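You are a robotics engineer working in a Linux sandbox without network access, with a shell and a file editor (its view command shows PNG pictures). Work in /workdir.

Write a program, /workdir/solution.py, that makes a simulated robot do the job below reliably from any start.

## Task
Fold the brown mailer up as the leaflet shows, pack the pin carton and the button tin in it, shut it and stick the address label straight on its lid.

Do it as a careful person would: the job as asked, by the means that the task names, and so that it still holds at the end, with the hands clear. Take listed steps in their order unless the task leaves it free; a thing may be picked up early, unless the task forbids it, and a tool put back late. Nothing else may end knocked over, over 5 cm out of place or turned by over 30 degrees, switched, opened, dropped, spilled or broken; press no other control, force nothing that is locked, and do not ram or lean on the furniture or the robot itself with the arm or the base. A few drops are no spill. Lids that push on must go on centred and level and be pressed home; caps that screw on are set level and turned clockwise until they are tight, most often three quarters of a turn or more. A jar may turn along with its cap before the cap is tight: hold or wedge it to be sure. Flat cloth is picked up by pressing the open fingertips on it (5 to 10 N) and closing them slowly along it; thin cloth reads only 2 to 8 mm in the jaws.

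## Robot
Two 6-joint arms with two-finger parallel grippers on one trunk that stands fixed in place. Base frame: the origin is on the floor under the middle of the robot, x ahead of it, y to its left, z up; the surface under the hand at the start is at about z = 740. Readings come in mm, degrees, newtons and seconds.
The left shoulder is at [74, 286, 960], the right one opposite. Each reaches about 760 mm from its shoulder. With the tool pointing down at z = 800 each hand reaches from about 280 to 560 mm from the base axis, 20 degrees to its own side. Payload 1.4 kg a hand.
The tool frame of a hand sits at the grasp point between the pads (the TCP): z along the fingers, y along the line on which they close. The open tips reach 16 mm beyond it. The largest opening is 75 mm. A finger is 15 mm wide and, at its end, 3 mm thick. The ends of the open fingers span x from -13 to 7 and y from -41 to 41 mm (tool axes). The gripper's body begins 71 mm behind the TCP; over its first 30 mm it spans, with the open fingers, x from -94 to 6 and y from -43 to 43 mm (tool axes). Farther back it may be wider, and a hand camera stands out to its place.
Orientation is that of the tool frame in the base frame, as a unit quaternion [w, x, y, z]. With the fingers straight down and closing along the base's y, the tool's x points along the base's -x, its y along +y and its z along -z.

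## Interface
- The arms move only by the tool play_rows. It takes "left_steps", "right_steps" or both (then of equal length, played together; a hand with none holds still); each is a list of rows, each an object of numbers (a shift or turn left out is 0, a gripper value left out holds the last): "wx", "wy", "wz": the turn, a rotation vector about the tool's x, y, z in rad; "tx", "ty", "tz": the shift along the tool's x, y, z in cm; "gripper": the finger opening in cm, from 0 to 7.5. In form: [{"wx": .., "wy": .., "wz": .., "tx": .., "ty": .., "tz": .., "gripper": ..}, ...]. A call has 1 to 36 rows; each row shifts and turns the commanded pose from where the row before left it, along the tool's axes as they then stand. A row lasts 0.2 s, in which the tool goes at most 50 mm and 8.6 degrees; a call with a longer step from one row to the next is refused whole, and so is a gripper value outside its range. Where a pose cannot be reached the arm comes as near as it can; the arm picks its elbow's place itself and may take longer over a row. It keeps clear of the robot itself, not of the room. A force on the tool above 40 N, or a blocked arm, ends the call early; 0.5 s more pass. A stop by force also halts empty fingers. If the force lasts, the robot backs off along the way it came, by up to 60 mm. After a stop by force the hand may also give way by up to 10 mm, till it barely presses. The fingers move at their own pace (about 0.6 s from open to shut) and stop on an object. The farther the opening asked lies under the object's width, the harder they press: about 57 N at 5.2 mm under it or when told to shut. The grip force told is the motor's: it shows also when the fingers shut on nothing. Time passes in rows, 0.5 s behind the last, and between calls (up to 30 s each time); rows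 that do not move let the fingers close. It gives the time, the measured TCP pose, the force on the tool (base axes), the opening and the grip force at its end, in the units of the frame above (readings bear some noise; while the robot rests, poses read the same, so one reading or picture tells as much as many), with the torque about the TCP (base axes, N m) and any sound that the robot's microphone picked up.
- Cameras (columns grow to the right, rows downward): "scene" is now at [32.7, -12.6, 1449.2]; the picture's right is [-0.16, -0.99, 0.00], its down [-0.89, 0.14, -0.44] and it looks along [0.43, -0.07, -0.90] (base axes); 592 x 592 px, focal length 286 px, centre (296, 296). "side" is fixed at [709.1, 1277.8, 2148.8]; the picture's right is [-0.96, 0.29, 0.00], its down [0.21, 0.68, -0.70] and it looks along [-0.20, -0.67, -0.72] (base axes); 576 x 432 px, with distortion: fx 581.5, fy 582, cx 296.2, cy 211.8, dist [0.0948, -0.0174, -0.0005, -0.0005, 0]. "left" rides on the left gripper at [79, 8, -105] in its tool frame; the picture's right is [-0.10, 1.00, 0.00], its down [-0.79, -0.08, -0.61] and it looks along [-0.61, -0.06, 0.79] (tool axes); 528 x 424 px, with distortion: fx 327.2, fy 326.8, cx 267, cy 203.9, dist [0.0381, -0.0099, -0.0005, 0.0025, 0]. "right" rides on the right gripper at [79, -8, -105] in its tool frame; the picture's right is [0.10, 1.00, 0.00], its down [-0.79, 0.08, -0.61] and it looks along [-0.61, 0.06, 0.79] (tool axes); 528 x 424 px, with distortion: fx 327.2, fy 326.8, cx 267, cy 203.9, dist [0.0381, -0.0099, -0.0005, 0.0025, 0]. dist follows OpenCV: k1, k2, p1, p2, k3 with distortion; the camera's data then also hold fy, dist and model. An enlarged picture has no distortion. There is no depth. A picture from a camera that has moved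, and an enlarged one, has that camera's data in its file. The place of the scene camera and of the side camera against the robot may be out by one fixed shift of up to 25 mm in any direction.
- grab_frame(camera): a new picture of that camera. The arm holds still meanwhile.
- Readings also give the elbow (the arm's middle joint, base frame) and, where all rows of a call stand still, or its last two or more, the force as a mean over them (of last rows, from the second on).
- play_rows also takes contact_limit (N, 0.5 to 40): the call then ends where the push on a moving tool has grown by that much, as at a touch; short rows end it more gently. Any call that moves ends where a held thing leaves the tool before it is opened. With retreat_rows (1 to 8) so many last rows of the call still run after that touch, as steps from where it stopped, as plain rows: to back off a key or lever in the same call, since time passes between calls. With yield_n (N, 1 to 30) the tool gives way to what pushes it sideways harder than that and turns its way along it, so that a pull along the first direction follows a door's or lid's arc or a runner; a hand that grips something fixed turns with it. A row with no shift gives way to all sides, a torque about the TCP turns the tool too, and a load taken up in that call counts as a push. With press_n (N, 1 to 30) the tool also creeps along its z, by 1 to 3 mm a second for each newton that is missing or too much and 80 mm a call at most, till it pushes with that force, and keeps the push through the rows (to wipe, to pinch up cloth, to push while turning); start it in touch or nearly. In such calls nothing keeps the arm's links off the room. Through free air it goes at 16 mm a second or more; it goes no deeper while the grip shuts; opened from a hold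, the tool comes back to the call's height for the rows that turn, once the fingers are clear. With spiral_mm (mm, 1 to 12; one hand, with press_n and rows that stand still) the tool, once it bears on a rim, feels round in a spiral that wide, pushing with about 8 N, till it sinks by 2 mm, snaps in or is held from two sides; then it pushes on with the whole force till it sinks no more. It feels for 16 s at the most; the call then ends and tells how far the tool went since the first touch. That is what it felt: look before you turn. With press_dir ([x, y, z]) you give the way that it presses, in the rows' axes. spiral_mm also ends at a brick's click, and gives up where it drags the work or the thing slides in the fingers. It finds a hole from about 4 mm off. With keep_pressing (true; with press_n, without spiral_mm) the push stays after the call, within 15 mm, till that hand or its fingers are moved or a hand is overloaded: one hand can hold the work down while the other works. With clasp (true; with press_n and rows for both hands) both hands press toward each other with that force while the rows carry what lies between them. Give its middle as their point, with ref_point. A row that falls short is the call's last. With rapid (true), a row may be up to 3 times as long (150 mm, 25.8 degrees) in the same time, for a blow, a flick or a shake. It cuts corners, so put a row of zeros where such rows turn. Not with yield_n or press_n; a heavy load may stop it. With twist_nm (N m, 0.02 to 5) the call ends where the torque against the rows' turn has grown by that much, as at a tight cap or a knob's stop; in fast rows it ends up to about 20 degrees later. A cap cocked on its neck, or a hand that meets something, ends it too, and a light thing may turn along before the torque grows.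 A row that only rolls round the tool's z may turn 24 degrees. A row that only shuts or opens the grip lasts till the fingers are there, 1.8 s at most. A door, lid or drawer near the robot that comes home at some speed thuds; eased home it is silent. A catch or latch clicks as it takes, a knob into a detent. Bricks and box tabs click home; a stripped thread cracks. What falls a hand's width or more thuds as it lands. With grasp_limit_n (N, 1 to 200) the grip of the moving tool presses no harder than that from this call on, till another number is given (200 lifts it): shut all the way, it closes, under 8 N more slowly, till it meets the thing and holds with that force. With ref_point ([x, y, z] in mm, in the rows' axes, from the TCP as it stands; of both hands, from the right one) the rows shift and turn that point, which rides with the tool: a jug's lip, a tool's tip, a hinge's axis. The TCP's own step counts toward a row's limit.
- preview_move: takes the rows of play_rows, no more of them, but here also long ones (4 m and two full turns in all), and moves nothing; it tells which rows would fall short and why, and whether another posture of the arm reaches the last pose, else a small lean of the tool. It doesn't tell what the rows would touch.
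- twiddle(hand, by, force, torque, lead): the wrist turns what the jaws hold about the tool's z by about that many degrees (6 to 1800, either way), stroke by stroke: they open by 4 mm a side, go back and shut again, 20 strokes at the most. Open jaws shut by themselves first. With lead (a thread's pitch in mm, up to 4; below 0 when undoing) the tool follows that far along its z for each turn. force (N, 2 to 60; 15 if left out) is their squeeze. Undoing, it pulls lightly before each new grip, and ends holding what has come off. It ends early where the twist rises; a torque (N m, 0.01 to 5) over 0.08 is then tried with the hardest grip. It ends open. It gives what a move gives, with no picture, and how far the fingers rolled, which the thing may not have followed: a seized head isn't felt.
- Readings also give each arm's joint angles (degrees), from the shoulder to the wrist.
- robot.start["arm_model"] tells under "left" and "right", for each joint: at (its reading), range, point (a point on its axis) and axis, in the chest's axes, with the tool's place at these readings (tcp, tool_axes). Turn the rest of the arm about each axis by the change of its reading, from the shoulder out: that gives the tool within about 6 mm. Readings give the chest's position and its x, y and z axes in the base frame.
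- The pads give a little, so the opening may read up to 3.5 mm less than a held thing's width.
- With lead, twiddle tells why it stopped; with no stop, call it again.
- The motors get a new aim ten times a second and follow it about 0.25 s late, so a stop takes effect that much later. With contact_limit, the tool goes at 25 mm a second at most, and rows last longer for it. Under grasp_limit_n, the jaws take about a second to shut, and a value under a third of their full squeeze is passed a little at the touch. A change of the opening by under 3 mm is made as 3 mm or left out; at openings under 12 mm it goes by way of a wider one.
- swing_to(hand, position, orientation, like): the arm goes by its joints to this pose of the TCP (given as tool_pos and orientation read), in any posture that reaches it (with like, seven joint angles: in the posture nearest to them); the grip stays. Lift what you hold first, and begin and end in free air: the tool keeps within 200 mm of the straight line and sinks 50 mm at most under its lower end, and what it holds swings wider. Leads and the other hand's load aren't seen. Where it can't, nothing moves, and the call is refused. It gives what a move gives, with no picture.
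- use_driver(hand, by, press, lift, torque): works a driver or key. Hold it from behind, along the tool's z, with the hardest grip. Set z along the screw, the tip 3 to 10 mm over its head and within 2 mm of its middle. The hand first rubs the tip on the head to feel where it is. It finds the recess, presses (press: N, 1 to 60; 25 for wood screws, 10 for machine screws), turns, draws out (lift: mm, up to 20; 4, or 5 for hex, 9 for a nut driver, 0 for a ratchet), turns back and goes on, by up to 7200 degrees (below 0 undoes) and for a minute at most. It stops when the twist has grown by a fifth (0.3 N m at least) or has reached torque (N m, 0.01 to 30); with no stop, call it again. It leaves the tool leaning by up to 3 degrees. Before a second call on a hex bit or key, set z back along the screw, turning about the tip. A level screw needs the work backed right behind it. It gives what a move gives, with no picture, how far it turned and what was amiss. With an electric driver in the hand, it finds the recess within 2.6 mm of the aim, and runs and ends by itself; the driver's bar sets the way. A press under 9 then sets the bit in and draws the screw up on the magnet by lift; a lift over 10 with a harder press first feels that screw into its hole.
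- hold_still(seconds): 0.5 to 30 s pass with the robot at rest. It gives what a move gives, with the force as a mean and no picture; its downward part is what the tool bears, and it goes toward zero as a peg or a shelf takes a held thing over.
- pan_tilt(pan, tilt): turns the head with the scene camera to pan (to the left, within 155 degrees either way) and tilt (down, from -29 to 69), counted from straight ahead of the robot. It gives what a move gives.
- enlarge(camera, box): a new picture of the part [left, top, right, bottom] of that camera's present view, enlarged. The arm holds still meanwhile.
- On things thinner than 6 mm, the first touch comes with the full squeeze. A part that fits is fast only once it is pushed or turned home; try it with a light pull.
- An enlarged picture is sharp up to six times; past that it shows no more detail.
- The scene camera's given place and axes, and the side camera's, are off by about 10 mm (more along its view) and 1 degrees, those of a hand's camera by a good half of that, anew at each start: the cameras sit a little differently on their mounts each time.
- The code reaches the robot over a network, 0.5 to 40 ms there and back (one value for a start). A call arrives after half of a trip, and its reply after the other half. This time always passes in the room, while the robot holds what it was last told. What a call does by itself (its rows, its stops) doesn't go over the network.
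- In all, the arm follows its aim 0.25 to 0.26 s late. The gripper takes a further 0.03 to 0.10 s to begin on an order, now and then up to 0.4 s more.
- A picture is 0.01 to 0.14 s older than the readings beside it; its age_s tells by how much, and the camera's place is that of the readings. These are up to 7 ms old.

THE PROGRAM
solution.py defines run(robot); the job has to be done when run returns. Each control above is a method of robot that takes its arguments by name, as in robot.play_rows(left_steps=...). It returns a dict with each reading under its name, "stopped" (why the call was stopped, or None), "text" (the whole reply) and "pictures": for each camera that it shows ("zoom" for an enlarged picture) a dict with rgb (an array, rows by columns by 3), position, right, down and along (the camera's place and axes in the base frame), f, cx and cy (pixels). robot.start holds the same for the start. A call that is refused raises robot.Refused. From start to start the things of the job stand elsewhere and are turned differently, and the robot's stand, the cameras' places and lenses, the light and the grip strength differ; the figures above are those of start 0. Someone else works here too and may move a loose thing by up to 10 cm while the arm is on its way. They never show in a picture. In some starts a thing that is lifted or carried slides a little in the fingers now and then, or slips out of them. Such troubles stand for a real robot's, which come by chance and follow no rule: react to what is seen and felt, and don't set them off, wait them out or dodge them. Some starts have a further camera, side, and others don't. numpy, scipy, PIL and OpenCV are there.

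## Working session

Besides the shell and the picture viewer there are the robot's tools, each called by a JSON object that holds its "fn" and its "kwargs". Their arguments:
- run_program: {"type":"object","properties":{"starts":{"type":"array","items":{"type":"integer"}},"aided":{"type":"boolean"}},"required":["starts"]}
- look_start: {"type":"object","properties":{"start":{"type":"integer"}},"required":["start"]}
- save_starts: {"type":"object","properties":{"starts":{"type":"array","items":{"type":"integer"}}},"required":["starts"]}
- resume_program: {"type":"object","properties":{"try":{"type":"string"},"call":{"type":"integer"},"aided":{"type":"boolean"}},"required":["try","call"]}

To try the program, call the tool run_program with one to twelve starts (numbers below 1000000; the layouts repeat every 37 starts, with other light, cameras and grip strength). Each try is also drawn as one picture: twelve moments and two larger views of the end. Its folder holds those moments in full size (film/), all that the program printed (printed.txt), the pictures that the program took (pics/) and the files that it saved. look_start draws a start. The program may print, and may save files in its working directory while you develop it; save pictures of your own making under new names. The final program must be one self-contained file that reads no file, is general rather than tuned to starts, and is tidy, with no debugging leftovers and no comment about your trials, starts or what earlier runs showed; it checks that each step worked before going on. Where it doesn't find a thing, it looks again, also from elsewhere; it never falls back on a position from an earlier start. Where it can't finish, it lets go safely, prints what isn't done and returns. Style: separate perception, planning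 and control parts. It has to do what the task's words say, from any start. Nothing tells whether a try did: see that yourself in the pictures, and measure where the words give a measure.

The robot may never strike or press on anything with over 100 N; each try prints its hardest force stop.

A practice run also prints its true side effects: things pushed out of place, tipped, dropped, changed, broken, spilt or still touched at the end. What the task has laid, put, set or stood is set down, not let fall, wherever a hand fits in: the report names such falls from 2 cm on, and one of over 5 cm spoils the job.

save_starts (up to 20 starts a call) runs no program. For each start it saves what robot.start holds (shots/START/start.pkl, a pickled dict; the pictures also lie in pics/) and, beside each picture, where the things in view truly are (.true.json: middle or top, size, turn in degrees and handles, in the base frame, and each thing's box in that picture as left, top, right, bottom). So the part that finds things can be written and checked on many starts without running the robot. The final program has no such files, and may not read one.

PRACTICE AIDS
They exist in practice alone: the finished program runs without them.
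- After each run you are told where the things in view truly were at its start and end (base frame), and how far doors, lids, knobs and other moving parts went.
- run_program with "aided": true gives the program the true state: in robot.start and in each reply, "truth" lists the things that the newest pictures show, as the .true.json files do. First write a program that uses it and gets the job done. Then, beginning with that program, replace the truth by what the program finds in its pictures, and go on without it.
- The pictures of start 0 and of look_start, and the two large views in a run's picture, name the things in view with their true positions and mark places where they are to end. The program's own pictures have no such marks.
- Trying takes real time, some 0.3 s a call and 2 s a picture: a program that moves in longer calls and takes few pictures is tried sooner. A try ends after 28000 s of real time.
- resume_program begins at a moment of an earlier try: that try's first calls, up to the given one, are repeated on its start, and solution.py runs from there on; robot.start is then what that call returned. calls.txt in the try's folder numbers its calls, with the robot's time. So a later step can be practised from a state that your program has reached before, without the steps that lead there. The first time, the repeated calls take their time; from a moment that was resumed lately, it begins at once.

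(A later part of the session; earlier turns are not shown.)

```bash
cd /workdir && sed -n 256,320p src/e_strokes.py; cat src/d_plan.py
```

```text
def sunk(pose, mailer, names, normal):
    """How far the shut fingers at a pose have to be drawn back against the normal to lie outside some panels."""
    balls, radii, panels = Arm.hand_balls(pose[None], 0)[0, Arm.FINGERS], Arm.RADII[Arm.FINGERS], among(names)
    sides = mailer.planes[:-1, panels]
    under = (sides[..., :3] @ balls.T + sides[..., 3:]).max(0) < radii
    return np.max((balls - mailer.frames[panels, None, :3, 3]) @ normal + radii + CARD / 2, where=under, initial=0)


def wall_holds(mailer, held):
    """Ways to hold the mailer in a shape by a finished side wall, or else by its front wall."""
    kept = mailer.but(front=max(mailer["front"], 86))
    return side_grips(mailer, held) + pinches(mailer, "front", mailer.towards(held, 2), [kept], press=5)


def side_lifts(mailer, letter):
    """Ways to draw an outer wall up by its inner wall, which the other hand tips off the table."""
    outer, inner, far = "outer" + letter, "inner" + letter, "outer" + "LR".replace(letter, "")
    held = mailer.but(front=91, heel=8 if letter == "L" else -8, **{far: max(mailer[far], 8)})
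    up, kept = (held.but(**{outer: angle, inner: 4}) for angle in (90, sprung_back(90)))
    strokes = pinches(held, inner, gripped(held, inner).towards(up, 8), up.towards(kept, 3), 3)
    return strokes, wall_holds(mailer, held)


def pushes(mailer, name, top, spot, wait, arch=0):
    """Ways to push a flap over with the shut fingertips at a spot (along its crease, out); midway they rise by arch."""
    folded, kept = mailer.but(**{name: top}), mailer.but(**{name: sprung_back(top) - top / 14})
    shapes, last = [mailer] + mailer.towards(folded, 8) + folded.towards(kept, 3), 8
    creases, angles = np.array([shape.crease(name) for shape in shapes]), np.array([shape[name] for shape in shapes])
    normals = np.array([C[:3, :3] @ over_flap(angle + 90, 1) for C, angle in zip(creases, angles)])
    rests = [max(angles[0], sprung_back(angle)) for angle in np.maximum.accumulate(angles)]
    forces = normals * CREASE_SPRING * crease_length(name) * np.maximum(angles - rests, 0)[:, None] / spot[1]
    points = np.array([apply(C, over_flap(angle, spot[1], spot[0])) for C, angle in zip(creases, angles)])
    points[:last, 2] += arch * np.interp(angles[:last], [0, 30, 60, 130], [0, 0.7, 1, 0])
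    shares, strokes = (angles - angles[0]) / (top - angles[0]), []
    for heading, lean, swing, twist in product(range(0, 360, 18), (25, 40, 55), (0, 30, 55), range(0, 360, 40)):
        R = turn(creases[0, :3, 0], swing * shares) @ attitude(heading, lean) @ turn(EZ, twist)
        facing = np.einsum("nij,ni->nj", R, normals)

        def at(i, off=0, rise=0, **options):
            off += CARD / 2 + np.abs(facing[i]) @ [6.5, 3, 0]
            pose = tool_at(points[i] - off * normals[i] + rise * (EZ - R[i, :, 2]) / 2, R[i])
            return Step(pose, 0, force=forces[i], shape=shapes[i], **options)
        if facing[0, 2] > -0.4 and facing[last, 2] > 0:
            work = [at(0, 20, 70), at(0, 20, exact=True)] + [at(i) for i in range(last)] + [at(last, wait=wait)]
            leave = [at(i) for i in range(last + 1, len(shapes) - 1)] + [at(-1, 7), at(-1, 9, 70)]
            strokes.append(Stroke(work, leave, (), hanging_on(name), top / 2 - swing / 10))
    return roomy(strokes, mailer, 6)


def ear_pushes(mailer, name):
    """Ways to turn an ear in, wholly or by half. Pushed high up, it would bend its wall in and jam on the card below."""
    def low(step):
        balls, radii = Arm.hand_balls(step.pose[None], 0)[0, Arm.FINGERS], Arm.RADII[Arm.FINGERS]
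        return (step.shape.distances(balls)[among([name])][0] > radii)[balls[:, 2] > 34].all()
    spot = (-12 * np.sign(mailer.crease(name)[2, 0]), 37)
    strokes = [stroke for top in (145, 90) if top > mailer[name] + 60 for stroke in pushes(mailer, name, top, spot, top / 24, 7)]
    return with_holds(mailer, [stroke for stroke in strokes
                               if all(low(step) for step in stroke.work if 5 < step.shape[name] < 50)])


def roll_overs(mailer, letter):
    """Ways to roll a raised side over the ears and to press it home, while the other hand keeps the front upright.



# =========================================================================== planning: room and reach

Step = namedtuple("Step", "pose opening pace wait squeeze force foot exact shape",
                  defaults=(15, 0, 200, None, TIP, False, None))
Step.__doc__ = """A tool pose, reached at pace (mm a row) and kept for wait (s).

The tool exerts force with its point foot; shape is the mailer as it then is.
"""
Plan = namedtuple("Plan", "arm stroke helper hold")
Option = namedtuple("Option", "arm stroke balls score")
Lead = namedtuple("Lead", "arm spot poses balls merit")


class Stroke:
    """What one hand does, against the mailer's base: it comes to the first step, works, and leaves."""

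    def __init__(self, work, leave, footing=(), touches=(), merit=0):
        self.work, self.leave, self.touches, self.merit = work, leave, touches, merit
        self.steps = work + leave
        self.footing = np.reshape(footing, (-1, 3))
        self.poses = np.array([step.pose for step in self.steps])
        self.openings = np.array([step.opening for step in self.steps], float)
        self.forces = np.array([0 if step.force is None else norm(step.force) for step in self.steps])

    @cached_property
    def swept(self):
        """Points above the table through which the mailer's corners go."""
        corners = np.reshape([step.shape.own_corners for step in self.work if step.shape], (-1, 3))
        return corners[corners[:, 2] > 20]

    def room(self, balls, mailer):
        """Least room between an arm's balls at each step and those panels that they are not to touch."""
        shapes, least, touched = [step.shape or mailer for step in self.steps], 500, among(self.touches)
        for shape in set(shapes):
            room = shape.distances(balls[[each is shape for each in shapes]]) - Arm.RADII[:balls.shape[1]]
            room[touched | shape.flat, :, Arm.FINGERS] = least
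            least = min(least, room.min())
        return least


def roomy(strokes, mailer, least=2):
    """Those strokes in which the hand keeps clear of the mailer; more room is a merit."""
    kept = []
    for stroke in strokes:
        room = stroke.room(Arm.hand_balls(stroke.poses, stroke.openings), mailer)
        if room >= least:
            stroke.merit += 2 * min(room, 10) + min(room, 22)
            kept.append(stroke)
    return kept


def clearance(balls, solids):
    """For each row of an arm's balls, the room between them and the nearest solid."""
    return np.min([(solid.distance(balls) - Arm.RADII).min(1) for solid in solids], 0)


def apart(balls, others, part=Arm.WHOLE):
    """For each row of an arm's balls, the room between them and the other arm."""
    balls, others, radii = balls[..., part, :], others[..., part, :], Arm.RADII[part]
    squares = (balls ** 2).sum(-1)[..., None] + (others ** 2).sum(-1)[..., None, :] - 2 * balls @ others.swapaxes(-1, -2)
    return (np.sqrt(np.abs(squares)) - radii[:, None] - radii).min((-1, -2))


def height(balls, part):
    return (balls[:, part, 2] - Arm.RADII[part]).min(1) - TABLE


def sweep(arm, start, end, mm=40, degrees=7):
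    """Rows of a straight move in joint space."""
    T = linkage(np.linspace(start, end, 21), arm.side)[0]
    far, angle = gap(T[:-1], T[1:])
    count = int(max(1, np.ceil(20 * max(far.max() / mm, angle.max() / degrees))))
    return np.linspace(start, end, count + 1)[1:]


class Planner:
    """Chooses hands, strokes, ways through free air, and places for the mailer."""

    HANDY = np.array([430, 0, -90])  # the place of the mailer that suits both hands best

    def __init__(self, world, arms):
        self.world, self.arms = world, arms
        self.random = np.random.default_rng(0)
        self.whim = 0  # how much merit may be given up for doing a thing in another way

    def other(self, arm):
        return next(each for each in self.arms if each is not arm)

    def room(self, balls, spare=(), force=0):
        """Room of an arm's balls from the robot's body, from the arm itself and from the things beside the mailer.

        For each newton of force the arm is aimed a millimetre off, and the robot keeps that aim clear of its body.
        """
        things = [solid for name, solid in self.world.things.items() if name not in spare]
        own = norm(balls[:, Arm.HAND, None] - balls[:, None, Arm.UPPER]) - Arm.RADII[Arm.HAND, None] - 66
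        return np.min([clearance(balls, things) - 6, clearance(balls, BODY) - 3 - force, own.min((1, 2))], 0)

    def path(self, arm, goal, opening, load=None):
        """Rows that take an arm through free air to the joint readings goal; load holds points of what it carries."""
        others, mailer = self.other(arm).standing, self.world.mailer

        def room(rows):
            balls = arm.balls(rows, opening)
            rooms = [self.room(balls), apart(balls, others) - 10, height(balls, Arm.WHOLE)]
            if mailer:
                rooms.append(clearance(balls, [mailer]))
            if load is not None:
                carried = np.array([apply(T, load) for T in arm.pose_at(rows)])
                rooms += [solid.distance(carried).min(1) for solid in (mailer, *self.world.things.values())]
            return np.array(rooms), balls[:, 0]

        ends, tips = room(np.array([arm.aim, goal]))

        def free(a, b):
            rows = sweep(arm, a, b, 15, 5)
            left, tip = room(rows)
            needed = np.minimum(25, (ends[:, None] - 3 + 0.1 * norm(tip[:, None] - tips)).min(2))
            return (left >= needed).all()

        if free(arm.aim, goal):
            return sweep(arm, arm.aim, goal)
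        nodes = np.vstack([arm.aim, goal, self.stations(arm, goal)])
        lengths = norm((nodes[:, None] - nodes) * [3, 3, 3, 1.5, 1.5, 1]) + 0.2
        checked = set()
        for _ in range(1500):
            cost, before = dijkstra(lengths, indices=1, return_predecessors=True)
            if not np.isfinite(cost[0]):
                break
            route = [0]
            while route[-1] != 1:
                route.append(before[route[-1]])
            for a, b in zip(route, route[1:]):
                if (a, b) not in checked and not free(nodes[a], nodes[b]):
                    lengths[a, b] = lengths[b, a] = 0
                    break
                checked.add((a, b))
            else:
                return np.vstack([sweep(arm, nodes[a], nodes[b]) for a, b in zip(route, route[1:])])
        raise Trouble(f"no free way for the {arm.hand} arm")

    def stations(self, arm, goal):
        """Postures by way of which an arm may go to goal."""
        ends = arm.pose_at(np.array([arm.aim, goal]))
        poses = [frame(up * EZ) @ T @ frame(-back * EZ) for T in ends
                 for up, back in ((40, 0), (100, 0), (180, 0), (0, 50), (0, 110), (70, 70))]
        for share in self.random.uniform(0, 1, 50):
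            T = arm.pose_at(arm.aim + share * (goal - arm.aim))
            poses.append(frame(self.random.uniform([-130, -150, 0], [100, 150, 220])) @ T)
        rows, slack = arm.reach(np.array(poses))
        return np.vstack([rows[slack > 3], self.parked(arm)])

    @staticmethod
    def parked(arm):
        return arm.reach(frame([250, 440 * arm.side, 1010], attitude(15 * arm.side)))[0]

    def outlooks(self, arm, point, attitudes, distances):
        """Those postures in free air from which an arm's camera sees a point, and the way from the point to the camera."""
        poses = np.array([looking_at(point, R, distance) for R in attitudes for distance in distances])
        rows, slack = arm.reach(poses)
        balls, mailer = arm.balls(rows, 75), self.world.mailer
        room = np.minimum(self.room(balls), height(balls, Arm.WHOLE) - 70)
        if mailer:
            room = np.minimum(room, clearance(balls, [mailer]))
        free = (slack > 5) & (room > 35)
        if not free.any():
            raise Trouble(f"the {arm.hand} camera cannot be brought to look")
        return rows[free], (poses[free] @ arm.mount)[:, :3, 3] - point

    def vantage(self, arm, aside=0):
        """The posture in which an arm's camera overlooks the mailer from the arm's own side."""
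        corners = self.world.mailer.corners if self.world.mailer else np.array([[450, 0, TABLE]])
        middle = (corners.min(0) + corners.max(0)) / 2 - np.ptp(corners[:, 2]) / 8 * EZ
        attitudes = [attitude(-arm.side * heading, pitch) for heading in range(0, 111, 10) for pitch in range(5, 46, 5)]
        rows, ways = self.outlooks(arm, middle, attitudes, (360, 410, 460, 510))
        return rows[norm(ways - turn(EZ, -arm.side * (65 + aside)) @ [-330, 0, 350]).argmin()]

    def close_looks(self, arm, point, distances):
        """Postures from which an arm's camera sees a point, and for each how many degrees it looks off the vertical."""
        attitudes = [attitude(bearing(point - arm.shoulder) + heading, pitch, roll)
                     for heading, pitch, roll in product(range(-100, 101, 20), range(-36, 37, 12), range(-30, 31, 15))]
        rows, ways = self.outlooks(arm, point, attitudes, distances)
        return rows, np.degrees(np.arccos(unit(ways)[:, 2]))

    def looks_down(self, arm, point, distances):
        """Two unlike postures from which an arm's camera sees a point from nearly straight above."""
        rows, slants = self.close_looks(arm, point, distances)
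        first = rows[(slants + 4 * norm(rows - arm.aim)).argmin()]
        return first, rows[(slants - 12 * norm(rows - first)).argmin()]

    def round_trip(self, arm, point, count):
        """Postures as unlike each other as may be, from which an arm's camera sees a point."""
        rows, slants = self.close_looks(arm, point, (280, 380))
        chosen, rows = [rows[slants.argmin()]], rows[slants < 56]
        while len(chosen) < count:
            chosen.append(rows[norm(rows[:, None] - chosen).min(1).argmax()])
        trip, chosen = [chosen[0]], chosen[1:] + [self.vantage(arm)]
        while chosen:
            trip.append(chosen.pop(norm(chosen - trip[-1]).argmin()))
        return trip

    @staticmethod
    def slack(arm, stroke, bases):
        """Degrees that an arm keeps from its limits in a stroke, for each frame of the mailer's base."""
        rows, slack = arm.reach(bases[:, None] @ stroke.poses, exact=False)
        jumps = np.abs(np.diff(rows, axis=1)).max((1, 2)) > 1.3
        return np.where(jumps, -1, slack.min(1))

    def try_stroke(self, arm, stroke, base, margin, spare=()):
        """The arm's balls through a stroke, or None if it would run into something."""
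        if (self.world.on_table(apply(base, stroke.footing)) < 8 + margin).any():
            return None
        solids = BODY + [solid for name, solid in self.world.things.items() if name not in ITEMS]
        if any((solid.distance(apply(base, stroke.swept)) < 10).any() for solid in solids):
            return None
        balls = arm.balls(arm.reach(base @ stroke.poses, exact=False)[0], stroke.openings)
        if self.room(balls, spare, stroke.forces).min() < 6 + margin or height(balls, Arm.BEHIND_FINGERS).min() < 3:
            return None
        if height(balls, Arm.WHOLE).min() < -5:
            return None
        return balls if stroke.room(apply(inverse(base), balls), self.world.mailer) >= 1 else None

    def choose(self, strokes, holds, bases, margin=0, spare=(), arms=None):
        """The first of the bases at which one of the strokes can be done, and the best plan for it there.

        The other hand does one of the holds meanwhile, unless that is None.
        """
        def ranked(options, arms=None):
            pairs = list(product(arms or self.arms, options))
            slack = np.array([self.slack(arm, stroke, bases) for arm, stroke in pairs]).reshape(-1, len(bases))
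            merit = np.array([stroke.merit + self.random.uniform(0, self.whim) for _, stroke in pairs])[:, None]
            return pairs, np.where(slack > 2.5 + margin / 4, np.minimum(slack, 20) + merit, -np.inf)

        def fitting(pairs, scores, base):
            for i in np.argsort(-scores)[:np.isfinite(scores).sum()]:
                balls = self.try_stroke(*pairs[i], base, margin, spare)
                if balls is not None:
                    yield Option(*pairs[i], balls, scores[i])

        if not strokes or holds == []:
            return None, None
        pairs, scores = ranked(strokes, arms)
        indices = np.flatnonzero(np.isfinite(scores).any(0))
        bases, scores = bases[indices], scores[:, indices]
        helping, help_scores = ranked(holds) if holds and len(bases) else (None, None)
        for k, base in enumerate(bases):
            workers = list(islice(fitting(pairs, scores[:, k], base), 24 if holds else 1))
            if workers and not holds:
                return indices[k], Plan(workers[0].arm, workers[0].stroke, None, None)
            plan = workers and self.team(workers, list(fitting(helping, help_scores[:, k], base)), 18 + margin / 2)
            if plan:
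                return indices[k], plan
        return None, None

    @staticmethod
    def team(workers, helpers, least):
        """The best plan in which a working and a holding arm keep at least so far apart."""
        best, most = None, -np.inf
        held = np.reshape([each.balls[len(each.stroke.work) - 1] for each in helpers], (-1, 1, len(Arm.RADII), 3))
        for worker in workers:
            others = np.flatnonzero([each.arm is not worker.arm for each in helpers])
            for i, rough in zip(others, apart(worker.balls[::2], held[others], Arm.FEW).min(1)):
                score = worker.score + helpers[i].score
                if rough > least and score + min(rough, 40) > most:
                    room = apart(worker.balls, held[i]).min()
                    if room > least and score + min(room, 40) > most:
                        best, most = Plan(*worker[:2], *helpers[i][:2]), score + min(room, 40)
        return best

    def here(self, strokes, holds=None, **options):
        return self.choose(strokes, holds, self.world.mailer.base[None], **options)[1]

    def slides(self):
        """Places to which the mailer can be slid, what it costs to get there, and the place before each."""
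        mailer = self.world.mailer
        axes = [np.arange(250, 620, 20), np.arange(-320, 380, 20), np.arange(0, 360, 10.0)]
        places = np.stack(np.meshgrid(*axes, indexing="ij"), -1)
        index = np.arange(places.size // 3).reshape(places.shape[:3])
        places = places.reshape(-1, 3)
        start = (norm((places - mailer.place)[:, :2]) + abs(wrap(places[:, 2] - mailer.place[2]))).argmin()

        cell, corner = 4, np.array([-100, -800, 0])
        floor = np.stack(np.meshgrid(np.arange(300), np.arange(400), 0, indexing="ij"), -1)[:, :, 0] * cell + corner
        floor = floor + (TABLE + 5) * EZ
        free = np.min([solid.distance(floor) for solid in self.world.things.values()] + [norm(floor[..., :2]) - 60], 0)
        rim = np.vstack([apply(mailer.folded(name), np.vstack([hull, along_outline(hull, 30, 10)[0]]))
                         for name, hull in HULLS.items()])
        turned = rim @ turn(EZ, axes[2]).transpose(0, 2, 1)
        spots = (places[::len(axes[2]), None, None, :2] + turned[..., :2]).reshape(len(places), -1, 2)
        cells = np.clip(np.round((spots - corner[:2]) / cell).astype(int), 0, [299, 399])
        room = free[cells[..., 0], cells[..., 1]].min(1)
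        room = np.minimum(room, np.where(rim[:, 2] > 25, spots[..., 0] - 165, 500).min(1))
        support = np.minimum(self.world.on_table(places), self.world.on_table(spots.mean(1))) - 35
        room = np.minimum(room, support)
        toll = 1 + (np.maximum(30 - room, 0) / 8) ** 2 + 20 * np.maximum(4 - room, 0)

        sources, targets, costs = [], [], []
        for dx, dy, dyaw in product((-1, 0, 1), repeat=3):
            a = index[max(0, -dx):len(axes[0]) - max(0, dx), max(0, -dy):len(axes[1]) - max(0, dy)].ravel()
            b = np.roll(index, (-dx, -dy, -dyaw), (0, 1, 2)).ravel()[a]
            sources.append(a), targets.append(b)
            costs.append(norm(np.array([20 * dx, 20 * dy, 20 * dyaw])) * (toll[a] + toll[b]) / 2)
        graph = coo_matrix((np.concatenate(costs), (np.concatenate(sources), np.concatenate(targets))))
        cost, before = dijkstra(graph.tocsr(), indices=start, return_predecessors=True)
        corners = level_frame(places, 0)[:, :2] @ np.c_[HULLS["base"], np.ones(4)].T
        steady = self.world.on_table(corners.transpose(0, 2, 1)).min(1) > 0
        return places, np.where(steady & (room > 10), cost, np.inf), before

    def route(self, strokes, holds=None, away=0, **options):
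        """Places through which the mailer is slid, at least so far away, to where one of the strokes can be done."""
        places, cost, before = self.slides()
        cost = cost + 2 * np.hypot(norm(places[:, :2] - self.HANDY[:2]), 6 * wrap(places[:, 2] - self.HANDY[2]))
        cost[(norm((places - self.world.mailer.place)[:, :2]) < away) & (abs(wrap(places[:, 2] - self.world.mailer.place[2])) < away / 4)] = np.inf
        order = np.argsort(cost)[:min(3000, np.isfinite(cost).sum())]
        for margin, first in product((12, 4), range(0, len(order), 200)):
            chunk = order[first:first + 200]
            found, _ = self.choose(strokes, holds, level_frame(places[chunk], TABLE + CARD / 2), margin, **options)
            if found is not None:
                nodes = [chunk[found]]
                while before[nodes[-1]] >= 0:
                    nodes.append(before[nodes[-1]])
                route = np.vstack([self.world.mailer.place, places[nodes[-2::-1] or nodes]])
                route[:, 2] = np.unwrap(route[:, 2], period=360)
                route[1:-1] = (route[:-2] + 2 * route[1:-1] + route[2:]) / 4
                return route
        return None

    def leads(self, arm, bases):
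        """Ways in which a hand's shut fingertips can stay on a spot of the mailer while that goes through some frames.

        Fingers that are pushed at the wrong slant dig in like a chisel, so they have to yield upward all the way.
        """
        (mailer, spots), leads, back = firm_spots(self.world.mailer), [], np.linalg.inv(bases)[:, None]
        for spot, aside, pitch, roll in product(spots, (0, -35, 35, -70, 70), (7, 25, 43), (0, -24, 24)):
            points = bases[:, :3] @ np.r_[spot, 1]
            poses = tool_at(points, attitude(bearing(points - arm.shoulder) + aside, pitch, roll), lowest_corner(pitch))
            rows, slack = arm.reach(poses, exact=False)
            softness = arm.softness(rows, unit(np.gradient(points, axis=0)))
            count = leading((self.world.on_table(points) > 20) & (slack > 6) & (softness > 0.33))
            for above in (frame(4 * EZ) @ poses, hovering(poses)):
                if count > 1:
                    lifted, slack = arm.reach(above[:count], exact=False)
                    balls = arm.balls(lifted, 0)
                    against = (back[:count, :, :3, :3] @ balls[..., None])[..., 0] + back[:count, :, :3, 3]
                    free = (mailer.distances(against) - Arm.RADII)[~mailer.flat].min((0, 2), initial=50) > 8
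                    count = leading(free & (slack > 6) & (self.room(balls, force=12) > 8) & (height(balls, Arm.BEHIND_FINGERS) > 14))
            if count > 1:
                merit = min(softness[:count].min(), 1) + self.random.uniform(0, self.whim / 5)
                leads.append(Lead(arm, spot, poses[:count], arm.balls(rows[:count], 0), merit))
        return leads

    def tow(self, route):
        """How one hand leads the mailer as far as it can along a route, and where that ends."""
        bases, best, score = level_frame(route, TABLE + CARD / 2), (None, None), 2
        for arm, grip in product(self.arms, handles(self.world.mailer)):
            slack = self.slack(arm, grip, bases)
            count = leading([self.try_stroke(arm, grip, base, 0) is not None for base in bases[:leading(slack > 3)]])
            if count > 1 and count + min(slack[:count].min(), 20) / 40 > score:
                score = count + min(slack[:count].min(), 20) / 40
                best = Plan(arm, towing(grip, inverse(bases[0]) @ bases[:count]), None, None), route[count - 1]
        return best

    def drag(self, route):
        """How both hands slide the mailer as far as they can along a route, as a stroke for each, and where that ends."""
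        def worth(pair, count):
            return count + min(norm(pair[0].spot - pair[1].spot), 300) / 80 + pair[0].merit + pair[1].merit

        bases, best, score = level_frame(route, TABLE + CARD / 2), None, 0
        pairs = [(pair, min(len(lead.poses) for lead in pair)) for pair in product(*(self.leads(arm, bases) for arm in self.arms))
                 if norm(pair[0].spot - pair[1].spot) > 115]
        for pair, most in sorted(pairs, key=lambda each: -worth(*each)):
            if worth(pair, most) + 0.5 <= score:
                break
            room = apart(pair[0].balls[:most], pair[1].balls[:most])
            count = leading(room > 25)
            if count > 1 and worth(pair, count) + min(room[:count].min() / 200, 0.5) > score:
                best, score = (pair, count), worth(pair, count) + min(room[:count].min() / 200, 0.5)
        if best is None:
            raise Trouble("the mailer cannot be slid")
        pair, count = best
        return {lead.arm: dragging(inverse(bases[0]) @ lead.poses[:count]) for lead in pair}, route[count - 1]

    def fetch(self, name):
        """A plan that slides an item to where it is easier to pick up, and the shift that it makes."""
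        world, item = self.world, self.world.things[name]
        rim = apply(item.T, np.vstack([item.outline, along_outline(item.outline, 20)[0]]))

        def room(shift):
            points = rim + shift
            rooms = [solid.distance(points).min() for each, solid in world.things.items() if each != name]
            return min(rooms + [world.mailer.distance(points).min(), world.on_table(points.mean(0)) - 10])

        def cost(shift):
            far = norm((item.T[:3, 3] + shift - self.arms[0].shoulder)[:2])
            return abs(far - 390) + 0.3 * norm(shift) + 2 * max(0, 50 - room(shift))

        shifts = [length * turn(EZ, angle)[:, 0] for length in (40, 80, 120, 160) for angle in range(0, 360, 20)]
        for shift in sorted(shifts, key=cost):
            if all(room(shift * share) > min(12, room(0 * shift) - 1) for share in np.linspace(0.1, 1, 10)):
                plan = self.here(item_slides(world.mailer, item, shift), spare=[name])
                if plan:
                    return plan, shift
        raise Trouble(f"the {name} is out of reach")
```

```bash
cd /workdir && cat src/h_job.py src/g_hands.py
```

```text
# =========================================================================== control: the job

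class Job:
    """Does the steps one after the other, and looks after each whether it has worked."""

    def __init__(self, robot):
        self.motion, self.world = Motion(robot), World()
        self.arms = self.motion.arms
        self.planner = Planner(self.world, self.arms)
        self.hands = Hands(self.motion, self.planner)
        self.lookout = Lookout(Eyes(robot, self.arms), self.hands)
        self.tried = 0  # strokes made so far for the step in hand

    @property
    def mailer(self):
        return self.world.mailer

    def slide(self, route):
        """Slide the mailer along a route, as far as the hands can go."""
        plan, place = self.planner.tow(route)
        if plan:
            done = self.hands.perform(plan)
        else:
            strokes, place = self.planner.drag(route)
            done = self.hands.drag(strokes)
        if done:
            self.world.mailer = self.mailer.but(place)
        self.lookout.look()

    def attempts(self, count):
        """Count some attempts, with more and more liberty to do things in another way."""
        for attempt in range(count):
            self.planner.whim = 5 * attempt
            yield attempt

    def prepare(self, what, ways, **options):
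        """A plan for one of the strokes that ways gives, the mailer being slid to where it can be made."""
        for _ in range(7):
            strokes, holds = ways()
            plan = self.planner.here(strokes, holds, **options)
            if plan:
                return plan
            route = self.planner.route(strokes, holds, 24, **options)
            if route is None:
                break
            self.slide(route)
            self.planner.whim += 3
        raise Trouble("there is no room on the table for " + what)

    def achieve(self, what, done, ways, tries=6):
        """Repeat the strokes that ways gives until done says so."""
        for self.tried in self.attempts(tries):
            if self.mailer["rear"] > 4:
                self.hands.perform(self.prepare("setting the mailer down", lambda: (pats(self.mailer), None)))
                self.lookout.look()
            if done():
                return
            self.hands.perform(self.prepare(what, ways))
            self.lookout.look()
        if not done():
            raise Trouble(what + " did not work")

    def lay_out(self):
        """Turn the flat mailer so that its front is towards the robot."""
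        for _ in self.attempts(6):
            route = self.planner.route(front_folds(self.mailer.but(front=45), [59]))
            if route is None or norm((route[-1] - route[0]) * [1, 1, 3]) < 70:
                return
            self.slide(route)

    def raise_walls(self):
        """The back wall is half raised first, as a low lid tips the mailer and an upright one is in the hands' way."""
        def lift(name, least):
            self.achieve(f"lifting the {name} wall", lambda: self.mailer[name] > least,
                         lambda: (lifts(self.mailer, name), None), 8)

        def push(name, least, top):
            self.achieve(f"folding the {name} wall", lambda: self.mailer[name] > least,
                         lambda: wall_pushes(self.mailer, name, top + min(2 * self.tried, 7)))
        lift("back", 27)
        lift("front", 39)
        self.achieve("folding the front wall", lambda: self.mailer["front"] > 62, lambda: (front_folds(self.mailer), None), 4)
        push("back", 42, 100)
        push("front", 75, 149)
        push("back", 83, 149)

    def turn_ears(self):
        for name in ("back_earR", "front_earR", "back_earL", "front_earL"):
            self.achieve("turning an ear in", lambda: self.mailer[name] > 68,
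                         lambda: ear_pushes(self.mailer, name), 6)

    def close_side(self, letter):
        def ways():
            if self.mailer["outer" + letter] < 32:
                return side_lifts(self.mailer, letter)
            if self.mailer["back"] < 84:
                return wall_pushes(self.mailer, "back", 94)
            return roll_overs(self.mailer, letter)
        self.achieve("closing a side", lambda: self.mailer.side_is_home(letter), ways, 8)

    def pack(self, name, x, squeeze):
        def drops(pitch=31):
            return item_drops(self.mailer, item_grip(pitch), ITEMS[name][1], squeeze, x)

        things, here = self.world.things, self.planner.here
        for _ in range(8):
            self.lookout.find_item(name)
            if self.mailer.holds(things[name]):
                del things[name]
                return
            self.prepare("packing", lambda: (drops(), None), spare=ITEMS)
            plans = (here(item_picks(self.mailer, things[name], pitch, squeeze), spare=[name], arms=[arm])
                     for pitch, arm in product((31, 27, 35), self.arms) if here(drops(pitch), spare=ITEMS, arms=[arm]))
            plan = next(filter(None, plans), None)
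            if plan:
                self.transfer(name, plan, x, squeeze)
            else:
                plan, shift = self.planner.fetch(name)
                self.hands.perform(plan)
                things[name] = things[name].at(frame(shift) @ things[name].T)
        raise Trouble(f"packing the {name} did not work")

    def transfer(self, name, plan, x, squeeze):
        arm, width, base = plan.arm, ITEMS[name][1], self.mailer.base
        self.hands.perform(plan)
        if abs(arm.opening - width) > 6:
            self.hands.work(arm, [step._replace(opening=75) for step in plan.stroke.work[::-1]])
            return
        item = self.world.things.pop(name)
        grip = inverse(item.T) @ base @ plan.stroke.work[-1].pose
        drop = self.planner.here(item_drops(self.mailer, grip, width, squeeze, x), spare=ITEMS, arms=[arm]).stroke
        self.hands.carry(arm, base @ drop.poses[0], apply(inverse(grip), item.outline - ITEM_HEIGHT / 2 * EZ))
        self.hands.work(arm, [step._replace(opening=0) for step in drop.work[1:]] + drop.leave)
        self.world.things[name] = item.at(base @ drop.work[-1].pose @ inverse(grip))

    def fold_flaps(self):
        """The tuck flap is to keep enough of its fold to be guided in, and enough spring to keep the lid shut."""
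        self.achieve("folding the tuck flap", lambda: self.mailer["tuck"] > 58, lambda: tuck_folds(self.mailer, 122 + 5 * self.tried))
        for letter, other in ("RL", "LR"):
            self.achieve("folding a wing", lambda: self.mailer["wing" + letter] > 90,
                         lambda: (wing_folds(self.mailer, letter), lid_grips(self.mailer, other)))

    def shut_lid(self):
        def ways():
            if self.mailer["lid"] > 63 and self.mailer["tuck"] > 85:
                return lid_presses(self.mailer), None
            return tuck_ins(self.mailer)
        self.achieve("shutting the lid", lambda: self.mailer["lid"] > 87, ways, 3)

    def stick_label(self):
        def picks(arm):
            plans = {grip: self.planner.here(label_picks(self.mailer, label, grip), spare=["feeder"], arms=[arm]) for grip in LABEL_GRIPS}
            return {grip: plan for grip, plan in plans.items() if plan}

        def ways():
            lays.update({lay: grip for grip in grips for lay in label_lays(self.mailer, grip)})
            return label_dabs(self.mailer, [(0, 22)]), list(lays)
        self.lookout.find_label()
        label, lays = self.world.label, {}
        arm = max(self.arms, key=lambda arm: len(picks(arm)))
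        grips, presser = picks(arm), self.planner.other(arm)
        if not grips:
            raise Trouble("the label is out of reach")
        _, press, _, lay = self.prepare("sticking the label on", ways, arms=[presser])
        self.hands.perform(picks(arm)[lays[lay]])
        base = self.mailer.base
        self.hands.make_way(arm, base @ lay.poses)
        self.hands.carry(arm, base @ lay.poses[0], TIP + [[-30, 0, LABEL_FREE], [30, 0, LABEL_FREE]])
        self.hands.work(arm, lay.work[1:])
        self.hands.begin(presser, press)
        self.hands.work(arm, lay.leave)
        self.hands.work(presser, press.leave)
        self.hands.perform(self.planner.here(label_dabs(self.mailer, list(product((-18, 18), (34, 17, 0, -17, -35))))))


# =========================================================================== control: working with the hands

class Hands:
    """Carries plans out."""

    def __init__(self, motion, planner):
        self.motion, self.planner, self.world, self.arms = motion, planner, planner.world, motion.arms

    def travel(self, arm, goal, opening=75):
        """Take an arm through free air to the joint readings goal."""
        for _ in range(2):
            if np.abs(goal - arm.aim).max() < 1e-3:
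                return
            narrow = min(opening, arm.opening)
            rows = np.vstack([arm.aim, self.planner.path(arm, goal, narrow)])
            if self.motion.glide(arm, np.vstack([rows[1:], goal]), [narrow] * (len(rows) - 1) + [opening]):
                return self.motion.trim(arm, 0.7)
            self.motion.glide(arm, rows[norm(rows - arm.q).argmin()::-1][:4], narrow)
        raise Trouble(f"the {arm.hand} arm is blocked")

    def carry(self, arm, pose, load):
        """Take a hand and the points of its load to a pose; False if the robot stopped on the way."""
        rows = self.planner.path(arm, arm.reach(pose)[0], arm.opening, load)
        return self.motion.glide(arm, rows, 0, carrying=True)

    def park(self, arm):
        self.travel(arm, self.planner.parked(arm))

    def make_way(self, arm, poses):
        """Park the other arm if it stands where an arm is to go."""
        other = self.planner.other(arm)
        if apart(arm.balls(arm.reach(poses)[0], 75), other.standing).min() < 50:
            self.park(other)

    def go(self, arm, goal):
        self.make_way(arm, arm.pose_at(goal))
        self.travel(arm, goal)

    def back_off(self, arm):
        """Let go, and draw the fingers out the way they point."""
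        opening = min(75, arm.opening + 16) if arm.opening > 1 else 0
        for _ in range(3):
            out = frame(15 * EZ) @ arm.aimed @ frame(-65 * EZ)
            self.motion.play({arm: [(arm.aim, opening)] * 3}, grasp_limit_n=200)
            if self.motion.glide(arm, arm.reach(between(arm.aimed, out, 12, 6))[0], opening):
                return

    def work(self, arm, steps):
        """Follow steps that are given against the mailer's base, and back off if that fails."""
        done = self.motion.follow(arm, steps, self.world.mailer.base)
        if not done:
            self.back_off(arm)
        return done

    def approach(self, arm, stroke):
        base = self.world.mailer.base
        self.travel(arm, arm.reach(base @ stroke.poses[0])[0], stroke.openings[0])

    def begin(self, arm, stroke):
        self.approach(arm, stroke)
        return self.work(arm, stroke.work[1:])

    def perform(self, plan):
        """Do a stroke, with the other hand holding the mailer or out of the way; False if the robot stopped early."""
        world, (arm, stroke, helper, hold) = self.world, plan
        self.make_way(helper or arm, world.mailer.base @ (hold or stroke).poses)
        if hold:
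            if not self.begin(helper, hold):
                return False
            world.mailer = hold.work[-1].shape or world.mailer
        done = self.begin(arm, stroke) and self.work(arm, stroke.leave)
        if done:
            world.mailer = stroke.leave[-1].shape or world.mailer
        if hold:
            self.make_way(helper, world.mailer.base @ hold.poses)
            self.work(helper, hold.leave)
        world.mailer = world.mailer.but(heel=0)
        return done

    def drag(self, strokes):
        """Slide the mailer under the fingertips of both hands."""
        base = self.world.mailer.base
        self.make_way(self.arms[0], base @ strokes[self.arms[0]].poses[:3])
        pressing = list(takewhile(lambda arm: self.begin(arm, strokes[arm]), self.arms))

        def catching_up(arm):
            last, rest = strokes[arm].leave[-4:-2]
            lag = (apply(last.pose, TIP) - apply(inverse(base) @ arm.pose, TIP)) * [1, 1, 0]
            return [last._replace(pose=frame(unit(lag) * min(norm(lag), 30)) @ last.pose), rest]
        done = (len(pressing) == 2 and self.motion.follow_together({arm: strokes[arm].leave[:-3] for arm in pressing}, base)
                and self.motion.follow_together({arm: catching_up(arm) for arm in pressing}, base))
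        for arm in pressing:
            if done:
                self.work(arm, strokes[arm].leave[-2:])
            else:
                self.back_off(arm)
        return done


# =========================================================================== control: looking about

class Lookout:
    """Brings the cameras to where they see something, and keeps the world up to date."""

    def __init__(self, eyes, hands):
        self.eyes, self.hands, self.planner, self.world, self.arms = eyes, hands, hands.planner, hands.world, hands.arms

    def watch(self, aside=0):
        """Put both hands where their cameras overlook the mailer."""
        goals = {arm: self.planner.vantage(arm, aside) for arm in self.arms}
        for arm in sorted(goals, key=lambda arm: -apart(arm.balls(goals[arm], 75), self.planner.other(arm).standing)[0]):
            self.hands.go(arm, goals[arm])

    def overviews(self):
        """Views of the table, first from the fixed cameras and then from the hands as they go over it."""
        for camera in self.eyes.fixed:
            yield self.eyes.view(camera, rectangle(700, 1400) + [500, 0, TABLE])
        for (x, y), arm in product(((430, 330), (430, 80), (300, 480), (560, 400)), self.arms):
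            self.hands.go(arm, self.planner.looks_down(arm, np.array([x, y * arm.side, TABLE]), (400, 460))[0])
            yield self.eyes.view(arm.hand)

    def find_blank(self):
        for view in self.overviews():
            mailer, share = locate([view], Mailer([410, 40, 0]), 270, 180)
            if share > 0.6:
                return mailer
        raise Trouble("the mailer is not to be seen")

    def sight_blank(self, camera, within):
        """A camera's frame against the flat mailer, with its covariance."""
        mailer = self.world.mailer
        view = self.eyes.view(camera, widened(mailer.corners, within) if camera in self.eyes.fixed else None)
        view.T = mailer.base @ inverse(locate([view], mailer, within, 0)[0].base) @ view.T
        spread = camera_by_blank(view, mailer)
        return inverse(mailer.base) @ view.T, spread

    def calibrate(self):
        """Measure the errors of the arms and of the cameras, with the flat mailer as the target."""
        self.watch()
        world, sightings = self.world, []
        world.mailer = self.find_blank()
        for arm in self.arms:
            self.hands.park(self.planner.other(arm))
            for count, q in enumerate(self.planner.round_trip(arm, apply(world.mailer.base, 50 * EY), 12)):
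                self.hands.travel(arm, q)
                camera, spread = self.sight_blank(arm.hand, 90 if count < 4 else 45)
                if spread is not None:
                    sightings.append(Sighting(arm, arm.q, arm.way, camera, spread))
                    if count in (0, 3):
                        world.mailer = calibrate(self.arms, sightings, world.mailer)
            self.hands.park(arm)
        world.mailer = calibrate(self.arms, sightings, world.mailer)
        for name in self.eyes.fixed:
            camera, spread = self.sight_blank(name, 60)
            self.eyes.fixed[name] = world.mailer.base @ camera

    def survey(self):
        """Find the table's edge and all that stands on it."""
        views = list(islice(self.overviews(), len(self.eyes.fixed) + 2))
        self.world.edge = find_table_edge(views)
        self.world.things["leaflet"] = find_leaflet(views) or self.world.things["leaflet"]
        self.find_label()
        for name in ITEMS:
            self.find_item(name)

    def spot(self, view, name, near, within):
        view.hide(self.world.things["leaflet"])
        return find_thing(view, name, near, within)

    def find(self, name, z, last, tolerance):
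        """Frame of a thing, which is looked for from close by: where it was last seen, then wherever it seems to be."""
        def guesses():
            if last is not None:
                yield np.r_[last[:2, 3], z]
            for view in self.overviews():
                T, error = self.spot(view, name, [420, 0, z], 680)
                if error < 18:
                    yield T[:3, 3]

        for near in guesses():
            arm = min(self.arms, key=lambda arm: norm(arm.shoulder - near))
            for q in self.planner.looks_down(arm, near, (240, 290)):
                self.hands.go(arm, q)
                T, error = self.spot(self.eyes.view(arm.hand, widened(near[None], 130)), name, near, 150)
                if error < tolerance:
                    return T
        raise Trouble(f"the {name} is not to be seen")

    def find_item(self, name):
        world, last = self.world, self.world.things.get(name)
        packed = last is not None and world.mailer.holds(last)
        T = self.find(name, TABLE + ITEM_HEIGHT / 2 + CARD * packed, last and last.T, 16 if packed else 7)
        world.things[name] = Prism(T, rectangle(*ITEMS[name]), ITEM_HEIGHT)

    def find_label(self):
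        world = self.world
        world.label = self.find("label", TABLE + FEEDER_HEIGHT, world.label, 5)
        world.things["feeder"] = Prism(world.label @ frame([0, 28, -FEEDER_HEIGHT / 2]), rectangle(120, 143), FEEDER_HEIGHT)

    def look(self):
        """See where the mailer is and how it is folded."""
        self.watch()
        views = [self.eyes.view(camera, widened(self.world.mailer.corners, 60)) for camera in self.eyes.lenses]
        self.world.mailer = track(views, self.world.mailer)
```

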